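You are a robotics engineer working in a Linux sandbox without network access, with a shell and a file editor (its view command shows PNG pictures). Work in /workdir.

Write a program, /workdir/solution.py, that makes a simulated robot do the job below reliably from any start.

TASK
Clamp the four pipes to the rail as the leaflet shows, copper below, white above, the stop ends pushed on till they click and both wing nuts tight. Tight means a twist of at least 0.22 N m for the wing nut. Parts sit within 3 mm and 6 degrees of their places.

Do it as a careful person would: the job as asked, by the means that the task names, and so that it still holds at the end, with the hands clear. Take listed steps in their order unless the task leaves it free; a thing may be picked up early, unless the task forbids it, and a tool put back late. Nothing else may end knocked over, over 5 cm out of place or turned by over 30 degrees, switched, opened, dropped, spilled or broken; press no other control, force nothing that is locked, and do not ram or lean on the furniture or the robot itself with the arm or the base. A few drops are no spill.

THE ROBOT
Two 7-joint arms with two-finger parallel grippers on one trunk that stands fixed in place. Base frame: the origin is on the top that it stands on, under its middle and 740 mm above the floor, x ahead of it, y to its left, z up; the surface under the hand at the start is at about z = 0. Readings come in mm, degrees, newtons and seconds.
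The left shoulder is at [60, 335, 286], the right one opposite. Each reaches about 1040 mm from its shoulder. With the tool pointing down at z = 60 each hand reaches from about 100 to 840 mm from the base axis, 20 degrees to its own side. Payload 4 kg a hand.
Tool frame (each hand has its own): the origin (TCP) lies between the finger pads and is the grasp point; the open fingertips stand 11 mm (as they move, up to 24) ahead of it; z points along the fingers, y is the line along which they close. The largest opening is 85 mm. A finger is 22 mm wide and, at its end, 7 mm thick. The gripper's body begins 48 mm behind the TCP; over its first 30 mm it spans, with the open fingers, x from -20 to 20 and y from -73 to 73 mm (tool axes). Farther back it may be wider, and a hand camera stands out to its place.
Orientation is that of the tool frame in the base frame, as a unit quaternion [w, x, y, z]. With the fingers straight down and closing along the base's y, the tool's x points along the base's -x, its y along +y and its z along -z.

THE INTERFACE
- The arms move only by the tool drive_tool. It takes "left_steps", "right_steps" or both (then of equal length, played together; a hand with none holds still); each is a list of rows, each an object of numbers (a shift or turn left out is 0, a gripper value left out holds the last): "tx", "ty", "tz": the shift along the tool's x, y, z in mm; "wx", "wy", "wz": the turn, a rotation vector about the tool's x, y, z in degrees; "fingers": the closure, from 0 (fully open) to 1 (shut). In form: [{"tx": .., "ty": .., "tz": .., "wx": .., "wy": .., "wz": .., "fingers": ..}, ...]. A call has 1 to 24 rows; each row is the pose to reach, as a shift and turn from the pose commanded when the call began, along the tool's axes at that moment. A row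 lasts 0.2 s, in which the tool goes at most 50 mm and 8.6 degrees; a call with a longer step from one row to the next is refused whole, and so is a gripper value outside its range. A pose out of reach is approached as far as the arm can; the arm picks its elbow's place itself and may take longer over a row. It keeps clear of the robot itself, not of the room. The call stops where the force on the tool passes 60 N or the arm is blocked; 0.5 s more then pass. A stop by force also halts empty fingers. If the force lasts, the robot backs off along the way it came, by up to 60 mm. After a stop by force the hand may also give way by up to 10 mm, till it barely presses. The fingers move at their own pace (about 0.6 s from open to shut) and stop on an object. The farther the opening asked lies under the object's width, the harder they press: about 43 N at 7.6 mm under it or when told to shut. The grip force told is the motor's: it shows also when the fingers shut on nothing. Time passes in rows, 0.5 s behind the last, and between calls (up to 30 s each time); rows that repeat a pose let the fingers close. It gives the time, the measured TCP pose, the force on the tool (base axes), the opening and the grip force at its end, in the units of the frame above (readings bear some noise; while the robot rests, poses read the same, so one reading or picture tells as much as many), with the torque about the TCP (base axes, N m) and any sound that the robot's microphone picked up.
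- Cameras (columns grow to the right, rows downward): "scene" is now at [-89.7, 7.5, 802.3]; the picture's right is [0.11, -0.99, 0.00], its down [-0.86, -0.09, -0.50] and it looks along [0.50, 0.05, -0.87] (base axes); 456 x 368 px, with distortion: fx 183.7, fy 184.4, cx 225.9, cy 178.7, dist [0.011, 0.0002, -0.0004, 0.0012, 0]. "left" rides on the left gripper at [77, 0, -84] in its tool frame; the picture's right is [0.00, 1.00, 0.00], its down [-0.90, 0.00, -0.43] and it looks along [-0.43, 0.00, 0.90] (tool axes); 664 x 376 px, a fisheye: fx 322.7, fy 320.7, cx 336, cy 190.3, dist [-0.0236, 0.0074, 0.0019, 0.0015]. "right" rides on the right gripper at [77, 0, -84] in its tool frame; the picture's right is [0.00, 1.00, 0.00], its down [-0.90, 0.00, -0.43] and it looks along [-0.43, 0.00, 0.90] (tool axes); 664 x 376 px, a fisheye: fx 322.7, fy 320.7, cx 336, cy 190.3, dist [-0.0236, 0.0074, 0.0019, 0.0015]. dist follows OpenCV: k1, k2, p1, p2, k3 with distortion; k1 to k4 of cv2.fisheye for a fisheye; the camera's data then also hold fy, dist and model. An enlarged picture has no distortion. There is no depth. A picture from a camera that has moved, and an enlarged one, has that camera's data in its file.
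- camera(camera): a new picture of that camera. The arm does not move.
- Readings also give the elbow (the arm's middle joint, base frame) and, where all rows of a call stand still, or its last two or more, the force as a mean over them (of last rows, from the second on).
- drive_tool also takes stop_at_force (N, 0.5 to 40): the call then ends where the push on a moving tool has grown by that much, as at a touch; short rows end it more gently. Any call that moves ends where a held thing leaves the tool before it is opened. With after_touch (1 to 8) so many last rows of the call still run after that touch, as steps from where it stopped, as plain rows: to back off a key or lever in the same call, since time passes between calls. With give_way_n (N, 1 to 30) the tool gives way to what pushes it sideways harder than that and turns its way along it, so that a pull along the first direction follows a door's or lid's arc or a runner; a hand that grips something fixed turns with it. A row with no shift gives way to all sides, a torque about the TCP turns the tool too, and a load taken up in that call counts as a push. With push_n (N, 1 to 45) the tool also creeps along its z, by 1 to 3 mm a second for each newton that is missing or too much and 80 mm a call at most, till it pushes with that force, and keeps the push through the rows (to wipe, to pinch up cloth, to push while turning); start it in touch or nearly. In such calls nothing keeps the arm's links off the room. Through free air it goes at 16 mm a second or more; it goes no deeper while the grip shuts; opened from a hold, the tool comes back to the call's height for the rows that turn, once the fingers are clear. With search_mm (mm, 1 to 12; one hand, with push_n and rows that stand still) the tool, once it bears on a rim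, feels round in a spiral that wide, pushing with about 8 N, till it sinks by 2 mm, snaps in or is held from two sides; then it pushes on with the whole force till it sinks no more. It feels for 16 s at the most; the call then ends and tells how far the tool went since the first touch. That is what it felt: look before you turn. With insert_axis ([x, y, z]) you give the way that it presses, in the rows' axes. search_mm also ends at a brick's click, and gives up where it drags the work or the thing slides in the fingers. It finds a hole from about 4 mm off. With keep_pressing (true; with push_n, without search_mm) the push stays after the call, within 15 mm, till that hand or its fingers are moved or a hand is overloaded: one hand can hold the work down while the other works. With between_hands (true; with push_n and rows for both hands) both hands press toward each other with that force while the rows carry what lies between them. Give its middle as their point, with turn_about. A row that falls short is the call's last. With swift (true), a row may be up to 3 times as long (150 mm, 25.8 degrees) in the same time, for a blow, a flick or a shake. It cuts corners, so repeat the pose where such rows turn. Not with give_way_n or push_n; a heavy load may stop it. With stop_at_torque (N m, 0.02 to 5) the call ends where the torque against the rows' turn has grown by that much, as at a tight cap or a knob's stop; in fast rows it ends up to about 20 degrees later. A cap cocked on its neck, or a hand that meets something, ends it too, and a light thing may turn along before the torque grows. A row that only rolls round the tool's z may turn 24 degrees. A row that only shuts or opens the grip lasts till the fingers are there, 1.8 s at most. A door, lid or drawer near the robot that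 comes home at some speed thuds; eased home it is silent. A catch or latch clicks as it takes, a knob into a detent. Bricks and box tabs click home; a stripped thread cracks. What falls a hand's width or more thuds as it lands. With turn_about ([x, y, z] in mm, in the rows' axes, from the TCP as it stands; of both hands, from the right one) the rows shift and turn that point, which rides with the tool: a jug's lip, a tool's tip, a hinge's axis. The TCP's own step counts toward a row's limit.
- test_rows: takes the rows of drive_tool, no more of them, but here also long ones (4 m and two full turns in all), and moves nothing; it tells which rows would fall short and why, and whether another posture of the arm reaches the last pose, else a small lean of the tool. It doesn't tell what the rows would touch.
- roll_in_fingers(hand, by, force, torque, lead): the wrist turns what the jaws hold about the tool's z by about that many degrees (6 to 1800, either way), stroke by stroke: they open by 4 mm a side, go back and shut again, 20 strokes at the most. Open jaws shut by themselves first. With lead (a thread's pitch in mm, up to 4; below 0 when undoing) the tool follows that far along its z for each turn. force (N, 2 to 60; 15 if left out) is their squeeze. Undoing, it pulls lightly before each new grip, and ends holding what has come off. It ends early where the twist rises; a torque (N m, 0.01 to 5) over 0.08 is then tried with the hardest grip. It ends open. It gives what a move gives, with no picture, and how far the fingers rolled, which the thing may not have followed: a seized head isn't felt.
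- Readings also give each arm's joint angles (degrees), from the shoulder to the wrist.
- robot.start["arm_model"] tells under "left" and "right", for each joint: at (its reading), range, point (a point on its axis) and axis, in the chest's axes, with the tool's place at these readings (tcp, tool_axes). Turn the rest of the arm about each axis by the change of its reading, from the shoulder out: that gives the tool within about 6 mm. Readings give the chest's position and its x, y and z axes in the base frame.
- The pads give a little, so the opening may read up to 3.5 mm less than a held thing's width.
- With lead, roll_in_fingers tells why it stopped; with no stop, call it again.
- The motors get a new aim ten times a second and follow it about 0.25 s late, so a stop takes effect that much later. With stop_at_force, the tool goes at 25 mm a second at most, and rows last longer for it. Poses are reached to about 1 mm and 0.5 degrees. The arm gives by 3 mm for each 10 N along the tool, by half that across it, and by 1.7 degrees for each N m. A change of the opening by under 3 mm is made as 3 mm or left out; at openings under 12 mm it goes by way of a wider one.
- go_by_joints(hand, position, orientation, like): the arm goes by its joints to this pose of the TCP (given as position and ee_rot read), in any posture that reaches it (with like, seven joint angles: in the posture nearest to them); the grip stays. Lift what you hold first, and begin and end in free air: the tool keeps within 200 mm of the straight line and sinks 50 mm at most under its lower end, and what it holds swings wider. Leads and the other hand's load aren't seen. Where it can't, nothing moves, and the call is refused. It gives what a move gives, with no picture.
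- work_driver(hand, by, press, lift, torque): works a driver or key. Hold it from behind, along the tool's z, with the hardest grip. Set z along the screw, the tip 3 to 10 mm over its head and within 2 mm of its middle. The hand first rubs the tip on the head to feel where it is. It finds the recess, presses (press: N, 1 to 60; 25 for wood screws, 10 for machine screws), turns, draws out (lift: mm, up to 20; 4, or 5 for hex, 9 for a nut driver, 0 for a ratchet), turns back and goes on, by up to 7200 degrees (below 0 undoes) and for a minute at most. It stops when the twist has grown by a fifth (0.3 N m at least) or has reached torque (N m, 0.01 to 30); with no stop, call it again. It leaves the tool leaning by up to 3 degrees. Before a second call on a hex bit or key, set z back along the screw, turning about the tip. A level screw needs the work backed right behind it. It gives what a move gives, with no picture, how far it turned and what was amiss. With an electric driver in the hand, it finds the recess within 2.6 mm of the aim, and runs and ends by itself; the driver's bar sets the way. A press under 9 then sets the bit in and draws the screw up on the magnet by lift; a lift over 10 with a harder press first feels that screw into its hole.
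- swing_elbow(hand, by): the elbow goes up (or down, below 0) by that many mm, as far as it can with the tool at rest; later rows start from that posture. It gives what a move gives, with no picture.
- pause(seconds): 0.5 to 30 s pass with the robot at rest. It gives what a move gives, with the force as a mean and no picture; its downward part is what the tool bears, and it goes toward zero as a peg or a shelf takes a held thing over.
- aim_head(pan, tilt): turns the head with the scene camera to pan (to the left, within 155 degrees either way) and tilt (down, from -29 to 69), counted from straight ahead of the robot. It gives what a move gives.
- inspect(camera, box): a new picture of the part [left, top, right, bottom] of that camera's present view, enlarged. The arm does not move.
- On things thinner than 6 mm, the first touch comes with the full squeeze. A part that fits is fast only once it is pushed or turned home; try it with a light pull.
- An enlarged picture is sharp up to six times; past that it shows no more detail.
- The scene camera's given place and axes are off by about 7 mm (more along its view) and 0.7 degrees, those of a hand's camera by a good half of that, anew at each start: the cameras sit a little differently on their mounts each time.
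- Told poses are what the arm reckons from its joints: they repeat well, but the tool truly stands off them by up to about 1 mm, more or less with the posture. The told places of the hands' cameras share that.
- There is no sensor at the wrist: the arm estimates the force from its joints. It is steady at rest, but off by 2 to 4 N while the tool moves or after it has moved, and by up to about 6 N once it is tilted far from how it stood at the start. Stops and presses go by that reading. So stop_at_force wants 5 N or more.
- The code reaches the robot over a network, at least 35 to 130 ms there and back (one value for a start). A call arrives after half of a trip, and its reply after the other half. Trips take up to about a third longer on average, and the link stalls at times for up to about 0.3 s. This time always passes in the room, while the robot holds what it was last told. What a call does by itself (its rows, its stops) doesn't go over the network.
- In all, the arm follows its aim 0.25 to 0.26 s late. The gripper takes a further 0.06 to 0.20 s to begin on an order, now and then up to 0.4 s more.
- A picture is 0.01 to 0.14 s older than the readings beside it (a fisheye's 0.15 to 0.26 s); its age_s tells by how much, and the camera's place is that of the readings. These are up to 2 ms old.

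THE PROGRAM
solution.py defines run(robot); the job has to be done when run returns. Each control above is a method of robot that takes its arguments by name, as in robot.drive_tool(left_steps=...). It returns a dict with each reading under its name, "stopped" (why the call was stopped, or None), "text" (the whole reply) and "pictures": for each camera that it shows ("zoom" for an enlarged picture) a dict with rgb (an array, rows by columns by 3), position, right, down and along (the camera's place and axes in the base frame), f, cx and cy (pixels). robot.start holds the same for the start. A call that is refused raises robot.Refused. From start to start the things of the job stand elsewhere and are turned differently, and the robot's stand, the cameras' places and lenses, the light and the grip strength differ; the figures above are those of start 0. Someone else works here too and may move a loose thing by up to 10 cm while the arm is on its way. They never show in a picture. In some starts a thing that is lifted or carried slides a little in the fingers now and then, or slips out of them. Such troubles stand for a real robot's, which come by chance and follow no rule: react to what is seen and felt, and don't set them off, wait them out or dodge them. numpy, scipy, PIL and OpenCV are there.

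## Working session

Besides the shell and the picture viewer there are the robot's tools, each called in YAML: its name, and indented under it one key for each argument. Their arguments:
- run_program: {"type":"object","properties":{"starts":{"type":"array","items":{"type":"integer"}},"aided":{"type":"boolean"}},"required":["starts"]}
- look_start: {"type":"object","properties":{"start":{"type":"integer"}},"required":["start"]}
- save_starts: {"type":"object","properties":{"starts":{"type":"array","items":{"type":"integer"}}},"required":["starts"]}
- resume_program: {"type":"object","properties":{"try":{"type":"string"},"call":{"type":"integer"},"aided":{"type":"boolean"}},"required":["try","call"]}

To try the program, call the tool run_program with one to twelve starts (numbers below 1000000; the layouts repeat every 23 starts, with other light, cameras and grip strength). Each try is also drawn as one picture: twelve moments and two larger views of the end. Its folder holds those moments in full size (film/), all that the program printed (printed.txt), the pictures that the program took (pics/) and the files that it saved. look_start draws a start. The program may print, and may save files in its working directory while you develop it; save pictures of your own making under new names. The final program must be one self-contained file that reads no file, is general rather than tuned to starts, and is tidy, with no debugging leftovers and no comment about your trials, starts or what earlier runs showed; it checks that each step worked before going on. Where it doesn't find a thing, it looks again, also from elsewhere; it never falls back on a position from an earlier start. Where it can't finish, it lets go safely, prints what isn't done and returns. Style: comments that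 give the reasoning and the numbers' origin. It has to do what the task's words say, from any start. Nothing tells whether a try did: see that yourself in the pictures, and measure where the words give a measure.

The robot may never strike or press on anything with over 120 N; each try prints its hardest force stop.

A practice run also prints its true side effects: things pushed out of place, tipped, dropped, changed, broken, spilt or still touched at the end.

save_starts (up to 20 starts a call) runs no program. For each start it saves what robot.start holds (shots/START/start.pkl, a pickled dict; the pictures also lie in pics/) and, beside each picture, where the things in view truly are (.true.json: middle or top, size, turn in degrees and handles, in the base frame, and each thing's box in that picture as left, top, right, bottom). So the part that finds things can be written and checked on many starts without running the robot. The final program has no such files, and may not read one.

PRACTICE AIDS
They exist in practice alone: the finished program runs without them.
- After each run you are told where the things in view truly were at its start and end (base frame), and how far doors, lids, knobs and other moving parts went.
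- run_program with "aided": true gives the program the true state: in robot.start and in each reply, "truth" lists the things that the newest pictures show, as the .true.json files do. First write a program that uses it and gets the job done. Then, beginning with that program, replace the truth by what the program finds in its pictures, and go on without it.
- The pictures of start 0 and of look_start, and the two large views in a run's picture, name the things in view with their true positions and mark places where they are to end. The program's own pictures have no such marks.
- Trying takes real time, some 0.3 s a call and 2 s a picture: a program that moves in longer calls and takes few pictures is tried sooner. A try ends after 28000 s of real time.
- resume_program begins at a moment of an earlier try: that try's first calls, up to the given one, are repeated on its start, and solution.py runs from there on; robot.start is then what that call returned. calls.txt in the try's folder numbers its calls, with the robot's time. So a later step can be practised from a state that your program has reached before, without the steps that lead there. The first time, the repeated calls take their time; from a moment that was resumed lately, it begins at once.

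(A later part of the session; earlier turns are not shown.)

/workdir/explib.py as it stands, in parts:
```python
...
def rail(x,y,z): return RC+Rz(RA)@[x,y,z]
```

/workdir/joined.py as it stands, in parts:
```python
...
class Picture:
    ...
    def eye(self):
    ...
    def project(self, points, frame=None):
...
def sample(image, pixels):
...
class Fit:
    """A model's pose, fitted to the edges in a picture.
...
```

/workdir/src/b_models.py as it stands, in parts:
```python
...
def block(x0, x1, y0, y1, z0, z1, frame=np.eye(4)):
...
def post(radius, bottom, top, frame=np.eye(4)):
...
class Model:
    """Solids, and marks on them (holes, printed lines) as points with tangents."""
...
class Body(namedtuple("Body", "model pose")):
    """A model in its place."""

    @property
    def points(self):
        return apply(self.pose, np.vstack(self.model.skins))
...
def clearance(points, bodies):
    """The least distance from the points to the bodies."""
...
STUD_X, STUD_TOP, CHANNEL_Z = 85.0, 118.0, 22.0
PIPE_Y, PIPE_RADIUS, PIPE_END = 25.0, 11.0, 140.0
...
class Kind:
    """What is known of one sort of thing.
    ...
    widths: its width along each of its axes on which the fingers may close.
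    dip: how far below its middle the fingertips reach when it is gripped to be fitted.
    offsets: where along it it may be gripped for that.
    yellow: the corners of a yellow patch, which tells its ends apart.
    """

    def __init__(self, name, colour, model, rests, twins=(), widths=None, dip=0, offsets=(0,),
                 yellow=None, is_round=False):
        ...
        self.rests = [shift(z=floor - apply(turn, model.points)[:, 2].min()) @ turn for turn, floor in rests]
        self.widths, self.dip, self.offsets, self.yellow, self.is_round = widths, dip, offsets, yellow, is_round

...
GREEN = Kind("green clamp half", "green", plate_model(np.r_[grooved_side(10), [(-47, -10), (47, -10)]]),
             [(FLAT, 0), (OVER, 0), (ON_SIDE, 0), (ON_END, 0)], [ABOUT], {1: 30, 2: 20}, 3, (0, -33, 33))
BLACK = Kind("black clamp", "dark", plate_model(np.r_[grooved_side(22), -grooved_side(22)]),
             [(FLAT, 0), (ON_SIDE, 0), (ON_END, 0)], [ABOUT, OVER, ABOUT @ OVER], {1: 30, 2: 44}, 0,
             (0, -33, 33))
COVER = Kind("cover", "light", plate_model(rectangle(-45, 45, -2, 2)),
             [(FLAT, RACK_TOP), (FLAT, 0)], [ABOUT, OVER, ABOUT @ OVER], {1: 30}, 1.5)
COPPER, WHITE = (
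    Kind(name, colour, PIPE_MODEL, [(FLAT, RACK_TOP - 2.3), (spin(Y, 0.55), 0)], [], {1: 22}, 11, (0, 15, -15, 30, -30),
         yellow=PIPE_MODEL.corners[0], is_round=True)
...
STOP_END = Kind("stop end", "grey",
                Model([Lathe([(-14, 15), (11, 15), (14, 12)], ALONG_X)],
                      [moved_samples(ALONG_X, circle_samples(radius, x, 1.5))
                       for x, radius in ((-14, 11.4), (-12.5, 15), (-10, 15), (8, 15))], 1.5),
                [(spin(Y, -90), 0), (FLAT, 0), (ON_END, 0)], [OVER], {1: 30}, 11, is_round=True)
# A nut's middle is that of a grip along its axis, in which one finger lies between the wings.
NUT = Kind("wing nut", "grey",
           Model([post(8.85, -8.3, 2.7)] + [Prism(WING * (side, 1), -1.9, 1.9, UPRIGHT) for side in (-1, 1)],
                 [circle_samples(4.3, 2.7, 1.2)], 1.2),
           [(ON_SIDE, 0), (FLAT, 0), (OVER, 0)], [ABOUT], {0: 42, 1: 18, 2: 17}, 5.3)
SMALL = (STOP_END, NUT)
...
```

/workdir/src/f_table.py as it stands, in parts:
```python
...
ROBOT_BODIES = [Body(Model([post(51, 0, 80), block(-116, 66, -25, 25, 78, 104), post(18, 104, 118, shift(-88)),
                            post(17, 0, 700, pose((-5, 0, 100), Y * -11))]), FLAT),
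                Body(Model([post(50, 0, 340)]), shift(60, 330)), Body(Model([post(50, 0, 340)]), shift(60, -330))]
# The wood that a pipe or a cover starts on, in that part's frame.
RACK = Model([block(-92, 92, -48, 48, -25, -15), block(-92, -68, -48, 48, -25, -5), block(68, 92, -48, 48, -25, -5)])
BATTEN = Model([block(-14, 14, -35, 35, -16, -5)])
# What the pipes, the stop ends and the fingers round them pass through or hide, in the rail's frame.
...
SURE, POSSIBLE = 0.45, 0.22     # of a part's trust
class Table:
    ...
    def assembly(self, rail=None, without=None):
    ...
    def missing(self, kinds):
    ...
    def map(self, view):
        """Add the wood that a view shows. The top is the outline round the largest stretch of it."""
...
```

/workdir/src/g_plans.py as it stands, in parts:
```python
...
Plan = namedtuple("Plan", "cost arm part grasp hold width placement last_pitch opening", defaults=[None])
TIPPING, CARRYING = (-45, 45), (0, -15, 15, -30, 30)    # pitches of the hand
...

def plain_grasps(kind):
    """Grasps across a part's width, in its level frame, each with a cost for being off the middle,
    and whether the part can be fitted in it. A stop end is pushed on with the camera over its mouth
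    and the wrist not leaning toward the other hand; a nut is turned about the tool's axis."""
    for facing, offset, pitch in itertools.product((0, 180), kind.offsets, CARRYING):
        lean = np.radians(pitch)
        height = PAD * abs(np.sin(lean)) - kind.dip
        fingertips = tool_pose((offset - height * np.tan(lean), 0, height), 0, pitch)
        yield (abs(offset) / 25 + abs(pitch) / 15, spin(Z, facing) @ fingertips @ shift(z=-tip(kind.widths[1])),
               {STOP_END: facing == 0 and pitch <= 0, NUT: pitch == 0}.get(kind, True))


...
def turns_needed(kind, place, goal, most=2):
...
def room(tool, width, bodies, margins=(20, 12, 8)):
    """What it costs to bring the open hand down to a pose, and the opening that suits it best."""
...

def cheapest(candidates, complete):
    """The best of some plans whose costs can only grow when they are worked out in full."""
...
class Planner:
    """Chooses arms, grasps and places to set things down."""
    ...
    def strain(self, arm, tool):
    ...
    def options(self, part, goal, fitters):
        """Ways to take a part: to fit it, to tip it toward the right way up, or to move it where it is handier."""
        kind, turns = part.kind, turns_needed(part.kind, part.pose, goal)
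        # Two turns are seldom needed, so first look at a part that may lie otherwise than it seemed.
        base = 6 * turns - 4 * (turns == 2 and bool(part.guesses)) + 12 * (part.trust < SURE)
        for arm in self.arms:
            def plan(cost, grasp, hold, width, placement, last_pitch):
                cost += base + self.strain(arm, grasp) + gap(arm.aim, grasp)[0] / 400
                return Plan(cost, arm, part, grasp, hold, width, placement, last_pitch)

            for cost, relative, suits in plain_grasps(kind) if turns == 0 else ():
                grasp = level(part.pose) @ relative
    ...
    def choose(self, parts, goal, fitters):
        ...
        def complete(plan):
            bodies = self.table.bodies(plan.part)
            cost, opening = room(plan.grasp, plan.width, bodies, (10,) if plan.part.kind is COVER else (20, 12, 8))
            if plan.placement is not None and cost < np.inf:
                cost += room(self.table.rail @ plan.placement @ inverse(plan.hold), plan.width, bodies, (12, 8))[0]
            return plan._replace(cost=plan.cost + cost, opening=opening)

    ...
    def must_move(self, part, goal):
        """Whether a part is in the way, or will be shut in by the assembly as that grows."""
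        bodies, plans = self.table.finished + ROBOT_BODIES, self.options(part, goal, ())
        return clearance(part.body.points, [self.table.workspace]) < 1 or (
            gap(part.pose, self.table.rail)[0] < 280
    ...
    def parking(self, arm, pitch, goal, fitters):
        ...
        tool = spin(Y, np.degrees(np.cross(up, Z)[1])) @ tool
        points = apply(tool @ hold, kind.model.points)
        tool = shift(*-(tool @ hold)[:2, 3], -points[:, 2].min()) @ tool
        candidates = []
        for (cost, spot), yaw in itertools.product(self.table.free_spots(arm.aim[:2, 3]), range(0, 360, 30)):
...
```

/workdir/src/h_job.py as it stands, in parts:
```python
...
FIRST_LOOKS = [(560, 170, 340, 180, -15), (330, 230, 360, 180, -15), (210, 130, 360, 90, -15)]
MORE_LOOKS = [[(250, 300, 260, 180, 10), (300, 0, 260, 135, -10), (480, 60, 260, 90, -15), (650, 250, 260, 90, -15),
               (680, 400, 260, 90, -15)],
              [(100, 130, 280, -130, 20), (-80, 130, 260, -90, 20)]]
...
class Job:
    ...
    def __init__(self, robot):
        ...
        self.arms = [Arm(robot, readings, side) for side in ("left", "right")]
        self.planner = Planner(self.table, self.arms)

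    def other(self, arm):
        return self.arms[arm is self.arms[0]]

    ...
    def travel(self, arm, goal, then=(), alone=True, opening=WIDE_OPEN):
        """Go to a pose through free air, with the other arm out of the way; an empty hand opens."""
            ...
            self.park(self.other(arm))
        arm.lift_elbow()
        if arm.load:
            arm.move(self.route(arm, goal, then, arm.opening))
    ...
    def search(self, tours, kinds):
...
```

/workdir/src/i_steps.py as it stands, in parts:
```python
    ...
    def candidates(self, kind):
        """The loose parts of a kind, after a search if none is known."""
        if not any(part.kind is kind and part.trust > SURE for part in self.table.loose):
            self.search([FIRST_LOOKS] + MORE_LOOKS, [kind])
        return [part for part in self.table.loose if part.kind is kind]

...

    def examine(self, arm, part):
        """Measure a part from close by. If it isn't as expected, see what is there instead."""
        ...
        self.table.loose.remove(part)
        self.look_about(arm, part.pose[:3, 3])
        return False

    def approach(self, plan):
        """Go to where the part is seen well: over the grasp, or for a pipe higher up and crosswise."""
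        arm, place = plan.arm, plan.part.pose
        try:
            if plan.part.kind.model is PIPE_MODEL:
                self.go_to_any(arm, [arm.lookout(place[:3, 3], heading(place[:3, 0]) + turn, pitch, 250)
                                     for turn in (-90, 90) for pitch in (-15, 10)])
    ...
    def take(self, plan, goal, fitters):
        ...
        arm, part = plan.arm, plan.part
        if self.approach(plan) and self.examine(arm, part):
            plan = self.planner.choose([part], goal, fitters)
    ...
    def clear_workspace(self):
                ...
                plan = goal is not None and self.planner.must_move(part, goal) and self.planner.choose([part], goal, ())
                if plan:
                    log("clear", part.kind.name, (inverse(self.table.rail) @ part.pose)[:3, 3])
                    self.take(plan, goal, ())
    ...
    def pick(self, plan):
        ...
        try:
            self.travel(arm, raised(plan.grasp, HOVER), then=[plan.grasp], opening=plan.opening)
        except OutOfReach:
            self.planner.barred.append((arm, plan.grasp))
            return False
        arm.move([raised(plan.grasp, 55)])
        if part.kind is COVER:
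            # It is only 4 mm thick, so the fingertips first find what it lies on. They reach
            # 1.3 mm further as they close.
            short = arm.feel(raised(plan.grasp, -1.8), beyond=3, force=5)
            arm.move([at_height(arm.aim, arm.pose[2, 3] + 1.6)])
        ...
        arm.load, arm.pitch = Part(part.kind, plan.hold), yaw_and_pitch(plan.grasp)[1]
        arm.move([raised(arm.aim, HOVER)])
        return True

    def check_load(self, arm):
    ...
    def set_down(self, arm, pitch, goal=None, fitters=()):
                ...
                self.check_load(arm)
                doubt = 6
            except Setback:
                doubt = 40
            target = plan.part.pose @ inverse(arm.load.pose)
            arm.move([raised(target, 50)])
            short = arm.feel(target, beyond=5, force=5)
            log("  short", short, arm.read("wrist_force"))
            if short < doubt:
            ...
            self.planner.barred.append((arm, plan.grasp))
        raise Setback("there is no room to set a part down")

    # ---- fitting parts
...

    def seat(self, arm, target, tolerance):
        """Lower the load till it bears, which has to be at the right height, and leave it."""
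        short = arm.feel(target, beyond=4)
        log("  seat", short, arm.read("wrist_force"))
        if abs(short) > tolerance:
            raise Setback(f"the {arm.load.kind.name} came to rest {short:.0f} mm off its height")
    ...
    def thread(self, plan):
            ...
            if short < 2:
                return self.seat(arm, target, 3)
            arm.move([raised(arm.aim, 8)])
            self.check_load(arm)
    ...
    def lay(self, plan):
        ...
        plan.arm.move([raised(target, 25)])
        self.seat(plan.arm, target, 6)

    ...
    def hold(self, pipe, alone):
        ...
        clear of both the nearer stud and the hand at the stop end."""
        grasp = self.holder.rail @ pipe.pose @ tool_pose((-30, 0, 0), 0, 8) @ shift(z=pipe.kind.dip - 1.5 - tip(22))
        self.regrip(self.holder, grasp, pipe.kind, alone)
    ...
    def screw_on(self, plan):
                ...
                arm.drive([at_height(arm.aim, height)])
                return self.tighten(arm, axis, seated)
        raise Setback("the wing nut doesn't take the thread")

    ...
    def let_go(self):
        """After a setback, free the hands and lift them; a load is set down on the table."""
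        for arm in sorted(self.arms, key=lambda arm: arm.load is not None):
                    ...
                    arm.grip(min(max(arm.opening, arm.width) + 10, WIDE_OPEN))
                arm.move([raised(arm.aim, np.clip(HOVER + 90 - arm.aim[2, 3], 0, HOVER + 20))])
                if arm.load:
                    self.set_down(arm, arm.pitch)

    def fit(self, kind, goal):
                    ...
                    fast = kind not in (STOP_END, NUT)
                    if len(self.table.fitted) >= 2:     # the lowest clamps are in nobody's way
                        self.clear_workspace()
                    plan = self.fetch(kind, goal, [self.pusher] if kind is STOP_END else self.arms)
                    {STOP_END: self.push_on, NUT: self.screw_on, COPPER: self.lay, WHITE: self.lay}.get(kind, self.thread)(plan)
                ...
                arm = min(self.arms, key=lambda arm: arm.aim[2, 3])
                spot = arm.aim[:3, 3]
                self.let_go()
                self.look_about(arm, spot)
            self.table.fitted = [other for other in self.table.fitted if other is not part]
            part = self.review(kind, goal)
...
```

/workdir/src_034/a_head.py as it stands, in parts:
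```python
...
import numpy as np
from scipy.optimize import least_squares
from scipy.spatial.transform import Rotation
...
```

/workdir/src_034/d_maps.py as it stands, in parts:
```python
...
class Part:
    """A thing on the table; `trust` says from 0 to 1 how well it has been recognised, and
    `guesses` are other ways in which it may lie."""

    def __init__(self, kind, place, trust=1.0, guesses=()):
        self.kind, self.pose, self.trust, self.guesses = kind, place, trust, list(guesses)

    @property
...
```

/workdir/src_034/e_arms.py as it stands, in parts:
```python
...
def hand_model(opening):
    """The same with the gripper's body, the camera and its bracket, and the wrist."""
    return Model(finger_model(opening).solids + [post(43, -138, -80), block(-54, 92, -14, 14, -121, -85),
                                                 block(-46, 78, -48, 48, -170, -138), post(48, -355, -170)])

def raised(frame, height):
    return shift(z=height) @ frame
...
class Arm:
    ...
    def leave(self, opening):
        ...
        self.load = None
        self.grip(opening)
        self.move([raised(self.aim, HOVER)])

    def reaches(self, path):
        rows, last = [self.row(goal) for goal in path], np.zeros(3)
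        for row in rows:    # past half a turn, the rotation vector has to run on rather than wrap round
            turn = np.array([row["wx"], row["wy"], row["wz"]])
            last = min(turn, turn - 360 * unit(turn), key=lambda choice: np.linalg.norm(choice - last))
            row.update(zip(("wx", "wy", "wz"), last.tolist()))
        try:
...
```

```bash
cd /workdir
cat > sub.py <<'EOF'
def sub(f,a,b):
    s=open('/workdir/src/'+f).read(); assert s.count(a)==1,(f,a,s.count(a)); open('/workdir/src/'+f,'w').write(s.replace(a,b))
EOF
cat > src/d_stray.py <<'EOF'
# ---------------------------------------------------------- finding a part that has fallen

GREYS = {"grey", "light", "dark"}
FALL = 170.0    # a part stays this near to where it left the hand


class Sighting:
    """A picture's evidence for a part of some kind: 1 where it shows the part's colour, -1 where it
    doesn't, and less where known things account for that colour or may hide the part.
    These things are pairs of a body and its colour, from the lowest up."""

    def __init__(self, picture, kind, things):
        self.picture, self.screens = picture, [body for body, _ in things]
        height, width = picture.rgb.shape[:2]
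        colours = sort_colours(picture, grid(range(height), range(width))[:, ::-1].reshape(height, width, 2))
        covered, alike = np.zeros((2, height, width), np.uint8)
        for (model, place), colour in things:
            for corners in model.corners:
                points = apply(place, corners)
                points[:, 2] = np.minimum(points[:, 2], picture.eye[2] - 40)
                outline = cv2.convexHull(np.clip(picture.project(points), -5000, 5000).round().astype(np.int32))
                cv2.fillConvexPoly(covered, outline, 1)
                cv2.fillConvexPoly(alike, outline, int(colour == kind.colours[0] or {colour, kind.colours[0]} <= GREYS))
        alike = cv2.dilate(alike, np.ones((7, 7), np.uint8))
        matches = np.any([colours[colour] for colour in kind.colours], axis=0)
        image = np.where(matches, 1 - 0.9 * alike, 0.5 * covered - 1).astype(np.float32)
        self.image = cv2.GaussianBlur(np.pad(image[1:-1, 1:-1], 1), (0, 0), 1.5)

    def fit(self, model, place, reach):
        """A fit in all six ways; with a reach, the place is first searched for that far."""
        turn = min(np.degrees(reach / model.radius), 14)
        trials = grid(*[span(reach, reach / 3)] * 2, [0], *[span(turn, turn)] * 2, span(turn, turn / 2)) if reach > 2 else None
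        return Fit(self.picture, model, place, pose(place[:3, 3], self.picture.frame[:3, :3]),
                   [reach, reach, 1.5 * reach, 2 * turn, 2 * turn, turn], self.screens, trials)


def evidence(sightings, points):
    return np.mean([sample(sighting.image, sighting.picture.project(points)) for sighting in sightings], axis=0)


def stray_seeds(sightings, centre, count=3):
    """The places in space on which the pictures agree best."""
    points = grid(span(FALL, 5), span(FALL, 5), np.arange(2, 135, 5)) + centre * (1, 1, 0)
    side = len(span(FALL, 5))
    volume = np.maximum(evidence(sightings, points.reshape(side ** 2, -1, 3)), 0) ** 2
    density, seeds = gaussian_filter(volume.reshape(side, side, -1), 1.8).ravel(), []
    while len(seeds) < count and density.max() > 0.02:
        seeds.append(points[density.argmax()])
        density[np.linalg.norm(points - seeds[-1], axis=1) < 45] = 0
    return seeds


def stray_guesses(sightings, model, seed, count=12):
    """Poses near a seed that put the model's core on the evidence, and a shell round it off it.
    The best of many random poses are each improved by random steps of falling size."""
    random = np.random.default_rng(0)
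    shell = np.vstack(model.skins)[random.integers(sum(map(len, model.skins)), size=len(model.core))]
    shell += 5 * unit(shell - model.core[np.linalg.norm(shell[:, None] - model.core, axis=2).argmin(1)])

    def merit(turns, places):
        core, around = (points @ turns.as_matrix().swapaxes(1, 2) + places[:, None] for points in (model.core, shell))
        return (evidence(sightings, core) - np.maximum(evidence(sightings, around), 0) / 2 - (core[..., 2] < 0)).mean(1)

    turns, places = Rotation.random(12000, random), seed + random.normal(0, 4 + model.radius / 5, (12000, 3))
    best = np.argsort(-merit(turns, places))[:80]
    turns, places = turns[best], places[best]
    for size in (12, 9, 7, 5, 4, 3, 2, 1.5):
        parents, steps = np.repeat(np.arange(80), 40), random.normal(0, size / 2, (80, 40, 6))
        steps[:, 0], steps = 0, steps.reshape(-1, 6)
        turns = turns[parents] * Rotation.from_rotvec(steps[:, 3:] / np.linalg.norm(np.ptp(model.points, axis=0)[:, None] * (1 - np.eye(3)), axis=0) * 2)
        places = places[parents] + steps[:, :3]
        merits = merit(turns, places)
        best = merits.reshape(80, 40).argmax(1) + 40 * np.arange(80)
        turns, places, merits = turns[best], places[best], merits[best]
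    return [pose(places[i], turns[i].as_matrix()) for i in np.argsort(-merits)[:count]]


def agree(fits, place):
    """The one pose that best suits the edges that were found in several pictures."""
    def misfit(change):
        return np.concatenate([change / 10] + [
            ((fit.picture.project(apply(place @ untwist(change), fit.points)) - fit.found) * fit.normals).sum(1) * fit.weights
            for fit in fits if fit.support])

    return place @ untwist(least_squares(misfit, np.zeros(6), loss="cauchy", f_scale=2, max_nfev=15).x)


def find_stray(kind, sightings, centre):
    """A part that may lie anyhow and on anything, or None."""
    found = []
    for seed in stray_seeds(sightings, centre):
        for place in stray_guesses(sightings, kind.model, seed):
            for reach in (5, 2):
                place = agree([sighting.fit(kind.model, place, reach) for sighting in sightings], place)
            support = np.mean([sighting.fit(kind.model, place, 0.2).support for sighting in sightings])
            found.append((support, evidence(sightings, apply(place, kind.model.core)[None]).mean(), place))
    return found


EOF
python - <<'EOF'
from sub import sub
sub('a_head.py','from scipy.optimize','from scipy.ndimage import gaussian_filter\nfrom scipy.optimize')
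# models
sub('b_models.py','''    dip: how far below its middle the fingertips reach when it is gripped to be fitted.
    offsets: where along it it may be gripped for that.
''','''    dips: how far below its middle the fingertips may reach when it is gripped to be fitted.
    offsets: where along it it may be gripped for that.
''')
sub('b_models.py','widths=None, dip=0, offsets','widths=None, dips=(0,), offsets')
sub('b_models.py','self.widths, self.dip, self.offsets, self.yellow, self.is_round = widths, dip, offsets','self.widths, self.dips, self.offsets, self.yellow, self.is_round = widths, dips, offsets')
sub('b_models.py','{1: 30, 2: 20}, 3, (0, -33, 33))','{1: 30, 2: 20}, (3,), (0, -33, 33))')
sub('b_models.py','{1: 30, 2: 44}, 0,\n','{1: 30, 2: 44}, (0,),\n')
sub('b_models.py','''COVER = Kind(''','''# A cover is 4 mm thick. Beside the batten the fingers can reach past it, which holds it more surely.
COVER = Kind(''')
sub('b_models.py','{1: 30}, 1.5)','{1: 30}, (7, 1.5), (0, -31, 31))')
sub('b_models.py','{1: 22}, 11, (0,','{1: 22}, (11,), (0,')
sub('b_models.py','{1: 30}, 11, is_round','{1: 30}, (11,), is_round')
sub('b_models.py','2: 17}, 5.3)','2: 17}, (5.3,))')
sub('d_maps.py','''    `guesses` are other ways in which it may lie."""

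    def __init__(self, kind, place, trust=1.0, guesses=()):
        self.kind, self.pose, self.trust, self.guesses = kind, place, trust, list(guesses)
''','''    `guesses` are other ways in which it may lie. A stray part has fallen, and may lie anyhow."""

    def __init__(self, kind, place, trust=1.0, guesses=(), stray=False):
        self.kind, self.pose, self.trust, self.guesses, self.stray = kind, place, trust, list(guesses), stray
''')
s=open('/workdir/src/d_maps.py').read()
print(repr(s[-200:]))
# arms
sub('e_arms.py','block(-54, 92, -14, 14, -121, -85)','block(-60, 102, -14, 14, -121, -85)')
sub('e_arms.py','''    """The same with the gripper's body, the camera and its bracket, and the wrist."""''','''    """The same with the gripper's body, the wrist, and the camera's bracket, to which the robot
    itself gives up to 10 mm more room than it takes."""''')
sub('e_arms.py','''def raised(frame, height):''','''def lowest(tool, opening):
    """The height of the fingers' lowest corner."""
    return apply(tool, finger_model(opening).points)[:, 2].min()


def raised(frame, height):''')
sub('e_arms.py','''        self.grip(opening)
        self.move([raised(self.aim, HOVER)])
''','''        self.grip(opening)
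        self.rise()

    def rise(self):
        """Near the robot's body the hand may not get all the way up; 60 mm clear the loose parts."""
        height = self.pose[2, 3]
        if self.drive([raised(self.aim, HOVER)])["stopped"] or self.pose[2, 3] < height + 60:
            raise Setback(f"the {self.side} hand can't rise")
''')
sub('f_table.py','''                Body(Model([post(50, 0, 340)]), shift(60, 330)), Body(Model([post(50, 0, 340)]), shift(60, -330))]''',
'''                *(Body(Model([post(50, 0, 200), post(58, 200, 350)]), shift(60, y)) for y in (-332, 332))]''')
sub('f_table.py','BATTEN = Model([block(-14, 14, -35, 35, -16, -5)])','BATTEN = Model([block(-14, 14, -35, 35, -16, -2)])')
sub('f_table.py','''    @property
    def workspace(self):''','''    def things(self):
        """The bodies that aren't wooden, each with its colour, from the lowest up."""
        parts = [(part.body, part.kind.colours[0]) for part in self.loose if part.trust > SURE]
        return (parts + list(zip(self.assembly(), ["grey"] + [part.kind.colours[0] for part in self.fitted]))
                + [(body, "grey") for body in ROBOT_BODIES + self.leaflet])

    @property
    def workspace(self):''')
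# plans
sub('g_plans.py','''def plain_grasps(kind):
    """Grasps across a part's width, in its level frame, each with a cost for being off the middle,
    and whether the part can be fitted in it. A stop end is pushed on with the camera over its mouth
    and the wrist not leaning toward the other hand; a nut is turned about the tool's axis."""
    for facing, offset, pitch in itertools.product((0, 180), kind.offsets, CARRYING):
        lean = np.radians(pitch)
        height = PAD * abs(np.sin(lean)) - kind.dip
        fingertips = tool_pose((offset - height * np.tan(lean), 0, height), 0, pitch)
        yield (abs(offset) / 25 + abs(pitch) / 15, spin(Z, facing) @ fingertips @ shift(z=-tip(kind.widths[1])),
               {STOP_END: facing == 0 and pitch <= 0, NUT: pitch == 0}.get(kind, True))
''','''def grasp_at(point, yaw, pitch, dip, width):
    """The tool's pose with the pads on a point, and their lowest corners `dip` below it."""
    height = PAD * abs(np.sin(np.radians(pitch))) - dip
    fingertips = tool_pose((-height * np.tan(np.radians(pitch)), 0, height), 0, pitch)
    return pose(point, Z * yaw) @ fingertips @ shift(z=-tip(width))


def plain_grasps(kind):
    """Grasps across a part's width, in its level frame, each with a cost for being off the middle or
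    shallow, and whether the part can be fitted in it. A stop end is pushed on with the camera over its
    mouth and the wrist not leaning toward the other hand; a nut is turned about the tool's axis."""
    for facing, offset, pitch, dip in itertools.product((0, 180), kind.offsets, CARRYING, kind.dips):
        yield (abs(offset) / 25 + abs(pitch) / 15 + kind.dips[0] - dip,
               grasp_at(offset * X, facing, pitch, dip, kind.widths[1]),
               {STOP_END: facing == 0 and pitch <= 0, NUT: pitch == 0}.get(kind, True))


def stray_grasps(kind, place):
    """Grasps of a part that lies anyhow, with their costs, holds, widths, and the part's breadth between
    the fingers. These close level, and so turn the part square to their pads."""
    for roll, (axis, width) in itertools.product(range(0, 180 if kind.is_round else 1, 15), kind.widths.items()):
        part = place @ spin(X, roll)
        slope, across = abs(part[2, axis]), unit(part[:3, axis] * (1, 1, 0))
        square = pose(part[:3, 3], Rotation.align_vectors([across], [part[:3, axis]])[0].as_matrix() @ part[:3, :3])
        breadth = max(round(np.ptp(apply(part, kind.model.points) @ across)), width)
        for facing, offset, pitch, dip in itertools.product((-90, 90), kind.offsets, CARRYING, (9, 5, 1.5)):
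            # Gripped near its lower end, a steep part would meet the palm.
            if slope < (0.14 if kind.is_round else 0.72) and offset * part[2, 0] > -12:
                grasp = grasp_at(apply(part, offset * X), heading(across) + facing, pitch, dip, width)
                cost = abs(offset) / 25 + abs(pitch) / 15 + (9 - dip) / 2 + 5 * slope
                yield cost, grasp, inverse(grasp) @ square, width, breadth
''')
sub('g_plans.py','''def cheapest(candidates, complete):''','''def is_shallow(plan):
    """Whether the fingertips only get hold of a cover by going down to what it lies on."""
    return plan.part.kind is COVER and lowest(plan.grasp, plan.width) > plan.part.pose[2, 3] - 3


def cheapest(candidates, complete):''')
sub('g_plans.py','''        kind, turns = part.kind, turns_needed(part.kind, part.pose, goal)
''','''        kind, turns = part.kind, 0 if part.stray else turns_needed(part.kind, part.pose, goal)
''')
sub('g_plans.py','''            def plan(cost, grasp, hold, width, placement, last_pitch):
                cost += base + self.strain(arm, grasp) + gap(arm.aim, grasp)[0] / 400
                return Plan(cost, arm, part, grasp, hold, width, placement, last_pitch)

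''','''            def plan(cost, grasp, hold, width, placement, last_pitch, breadth=None):
                cost += base + self.strain(arm, grasp) + gap(arm.aim, grasp)[0] / 400
                return Plan(cost if lowest(grasp, width) > 0 else np.inf,
                            arm, part, grasp, hold, width, placement, last_pitch, breadth or width)

            if part.stray:
                for cost, grasp, hold, width, breadth in stray_grasps(kind, part.pose):
                    yield plan(cost, grasp, hold, width, None, 0, breadth)
                continue
''')
sub('g_plans.py','''            cost, opening = room(plan.grasp, plan.width, bodies, (10,) if plan.part.kind is COVER else (20, 12, 8))
            if plan.placement is not None and cost < np.inf:
                cost += room(self.table.rail @ plan.placement @ inverse(plan.hold), plan.width, bodies, (12, 8))[0]
''','''            grasp = raised(plan.grasp, 4 * is_shallow(plan))
            cost, opening = room(grasp, plan.opening, bodies, (10,) if is_shallow(plan) else (20, 12, 8))
            if plan.part.stray and clearance(Body(finger_model(plan.width), grasp).points, bodies) < 1:
                cost = np.inf
            if plan.placement is not None and cost < np.inf:
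                cost += room(self.table.rail @ plan.placement @ inverse(plan.hold), plan.width, bodies, (12, 8))[0]
''')
sub('g_plans.py','''        """Whether a part is in the way, or will be shut in by the assembly as that grows."""''','''        """Whether a part has fallen, is in the way, or will be shut in by the assembly as that grows."""''')
sub('g_plans.py','''        return clearance(part.body.points, [self.table.workspace]) < 1 or (''','''        return part.stray or clearance(part.body.points, [self.table.workspace]) < 1 or (''')
sub('g_plans.py','''        points = apply(tool @ hold, kind.model.points)
        tool = shift(*-(tool @ hold)[:2, 3], -points[:, 2].min()) @ tool
''','''        tool = shift(*-(tool @ hold)[:2, 3], -apply(tool @ hold, kind.model.points)[:, 2].min()) @ tool
''')
# job
sub('h_job.py','''        arm.lift_elbow()
        if arm.load:''','''        # Right beside the other arm's column, the robot allows hardly any move but one away from it.
        away = (arm.aim[:3, 3] - self.other(arm).chain.shoulder) * (1, 1, 0)
        if np.linalg.norm(away) < 185 and gap(arm.aim, goal)[0] > 70:
            arm.drive([shift(*35 * unit(away)) @ arm.aim])
        arm.lift_elbow()
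        if arm.load:''')
sub('h_job.py','''        self.planner = Planner(self.table, self.arms)
''','''        self.planner = Planner(self.table, self.arms)
        self.handled = None     # the kind of part that a hand last went for
        self.mishaps = {}       # for each kind, where a part of it last went astray
''')
sub('i_steps.py','''        """The loose parts of a kind, after a search if none is known."""
        if not any(part.kind is kind and part.trust > SURE for part in self.table.loose):
            self.search([FIRST_LOOKS] + MORE_LOOKS, [kind])
''','''        """The loose parts of a kind, after a search if none is known."""
        if not any(part.kind is kind and part.trust > SURE for part in self.table.loose):
            self.recover(kind)
''')
sub('i_steps.py','''    def examine(self, arm, part):''','''    def look_for_stray(self, kind, point):
        """Look from all round a point for a part that has fallen onto something."""
        arm, sightings = min(self.arms, key=lambda arm: gap(arm.aim, shift(*point))[0]), []
        point = np.r_[point[:2], 40]
        for roll in (60, 180, 300, 120, 240):
            with contextlib.suppress(OutOfReach):
                if len(sightings) < 3:
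                    self.go_to_any(arm, [arm.lookout(point, arm.bearing(point) + roll, pitch, 320) for pitch in (-15, 0, 10)])
                    picture = arm.look_at(Body(Model([post(FALL, 0, 1)]), shift(*point)), 30)
                    sightings.append(Sighting(picture, kind, self.table.things() + [(arm.fingers, "dark")]))
                    keep_sighting(kind, point, picture, self.table.things() + [(arm.fingers, "dark")])
        part = find_stray(kind, sightings, point) if len(sightings) > 1 else None
        if part:
            self.table.loose = [other for other in self.table.loose
                                if other.trust > SURE or not part.overlaps(other)] + [part]

    def recover(self, kind):
        """Search for as long as a part of this kind is missing: where it went astray, all over the
        table, and on the rail."""
        if self.table.missing([kind]) and kind in self.mishaps:
            self.look_for_stray(kind, self.mishaps[kind])
        self.search([FIRST_LOOKS] + MORE_LOOKS, [kind])
        if self.table.missing([kind]):
            self.look_for_stray(kind, self.table.rail[:3, 3])

    def examine(self, arm, part):''')
sub('i_steps.py','''        self.look_about(arm, part.pose[:3, 3])
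        return False
''','''        self.look_about(arm, part.pose[:3, 3])
        # If it seems from afar to be just there again, it doesn't lie flat, or it is something else.
        doubles = [other for other in self.table.loose if other.kind is part.kind and other.trust < 1
                   and np.less(gap(other.pose, part.pose), (12, 181)).all()]
        self.table.loose = [other for other in self.table.loose if other not in doubles]
        if part.trust > SURE and self.table.missing([part.kind]):
            self.look_for_stray(part.kind, part.pose[:3, 3])
        return False
''')
sub('i_steps.py','np.less(gap(other.pose, part.pose), (12, 181)).all()','gap(other.pose, part.pose)[0] < 12')
sub('i_steps.py','''        if self.approach(plan) and self.examine(arm, part):''','''        if part.stray or self.approach(plan) and self.examine(arm, part):''')
sub('i_steps.py','''                if plan:
                    log("clear"''','''                if plan and (part.stray or len(self.table.fitted) >= 2):    # the lowest clamps are in nobody's way
                    log("clear"''')
sub('i_steps.py','''                    if len(self.table.fitted) >= 2:     # the lowest clamps are in nobody's way
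                        self.clear_workspace()
''','''                    self.clear_workspace()
''')
sub('i_steps.py','''        try:
            self.travel(arm, raised(plan.grasp, HOVER), then=[plan.grasp], opening=plan.opening)
''','''        self.handled, hover = part.kind, raised(plan.grasp, HOVER)
        try:
            self.travel(arm, hover, then=[plan.grasp, raised(plan.grasp, 70)], opening=plan.opening)
''')
sub('i_steps.py','''        if part.kind is COVER:
            # It is only 4 mm thick, so the fingertips first find what it lies on. They reach
            # 1.3 mm further as they close.
''','''        if is_shallow(plan):
            # The fingertips find what it lies on, and rise by a little more than the 1.3 mm
            # that they reach further as they close.
''')
sub('i_steps.py','''        arm.move([raised(arm.aim, HOVER)])
        return True
''','''        arm.rise()
        return True
''')
sub('i_steps.py','''            target = plan.part.pose @ inverse(arm.load.pose)
            arm.move([raised(target, 50)])
''','''            target = plan.part.pose @ inverse(arm.load.pose)
            target = raised(target, max(-lowest(target, arm.width), 0))
            arm.move([raised(target, 50)])
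''')
sub('i_steps.py','                doubt = 6\n','                doubt = 8\n')
sub('i_steps.py','''        raise Setback("there is no room to set a part down")
''','''        raise Setback("there is no room to set a part down")
''')
sub('i_steps.py','''    def seat(self, arm, target, tolerance):
        """Lower the load till it bears, which has to be at the right height, and leave it."""
''','''    def seat(self, arm, target):
        """Lower the load till it bears, and leave it. That has to be at the right height, but for
        the few millimetres that it may have slid in the fingers."""
''')
sub('i_steps.py','if abs(short) > tolerance:','if not -3.5 < short < 7.5:')
sub('i_steps.py','''                return self.seat(arm, target, 3)
''','''                # Fingertips that reach past a cover meet the clamp below; it drops the rest of the way.
                floor = arm.rail[2, 3] + STUD_TOP - height
                return self.seat(arm, raised(target, max(floor - lowest(target, arm.width), 0)))
''')
sub('i_steps.py','self.seat(plan.arm, target, 6)','self.seat(plan.arm, target)')
sub('i_steps.py','shift(z=pipe.kind.dip - 1.5 - tip(22))','shift(z=PIPE_RADIUS - 1.5 - tip(22))')
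sub('i_steps.py','''                return self.tighten(arm, axis, seated)
''','''                return self.tighten(arm, axis, seated + short + 0.5)    # the stud's tip enters by 0.5 mm
''')
sub('i_steps.py','''        """After a setback, free the hands and lift them; a load is set down on the table."""''','''        """After a setback, free the hands and lift them. A load is set down on a free spot,
        or failing that on whatever is below it."""''')
sub('i_steps.py','''                arm.move([raised(arm.aim, np.clip(HOVER + 90 - arm.aim[2, 3], 0, HOVER + 20))])
                if arm.load:
                    self.set_down(arm, arm.pitch)
''','''                arm.drive([raised(arm.aim, np.clip(HOVER + 90 - arm.aim[2, 3], 0, HOVER + 20))])
                if arm.load:
                    self.set_down(arm, arm.pitch)
            with contextlib.suppress(Setback):
                if arm.load:
                    arm.feel(at_height(arm.aim, 20))
                    arm.leave(arm.width + 10)
''')
sub('i_steps.py','''                spot = arm.aim[:3, 3]
                self.let_go()
                self.look_about(arm, spot)
''','''                spot = self.mishaps[self.handled] = arm.aim[:3, 3]
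                self.let_go()
                self.look_about(arm, spot)
''')
sub('i_steps.py','''                self.search([FIRST_LOOKS] + MORE_LOOKS, [kind])
            elif fast''','''                self.recover(self.handled or kind)
            elif fast''')
EOF
tail -c 300 src/d_maps.py; head -3 src/e_arms.py
```

```text
'ns, trials))\n    # The first guess is the likeliest, and another has to beat it clearly.\n    return max(fits, key=lambda fit: fit.merit + (0.06 * len(fit.points) if fit in fits[:len(yaws)] else 0))\n\n\n'
e),
                        [reach, reach, FIXED, FIXED, np.ptp(rolls) / 2 + FIXED, 2 * turn], screens, trials))
    # The first guess is the likeliest, and another has to beat it clearly.
    return max(fits, key=lambda fit: fit.merit + (0.06 * len(fit.points) if fit in fits[:len(yaws)] else 0))


# -------------------------------------------------------------------------------- arms

def tool_pose(position, yaw, pitch=0.0):
```

```bash
cd /workdir && ls && wc -l src/*.py
```

```text
__pycache__
build.sh
c0.npy
cal0R.pkl
dbg.sh
dev.py
e1.py
ev.py
explib.py
joined.py
mk.sh
mont.py
nutfit.py
o.png
pics
revtest.py
rs.py
runs
scan.py
shots
solution.py
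src
src_034
st.py
start0
sub.py
t.py
t1.py
t2.py
t3.py
t4.py
truthlib.py
x_dbg.py
x_log.py
x_res.py
x_survey.py
   109 src/a_head.py
   293 src/b_models.py
   172 src/c_vision.py
   174 src/d_maps.py
    99 src/d_stray.py
   323 src/e_arms.py
   123 src/f_table.py
   194 src/g_plans.py
   157 src/h_job.py
   541 src/i_steps.py
  2185 total
```

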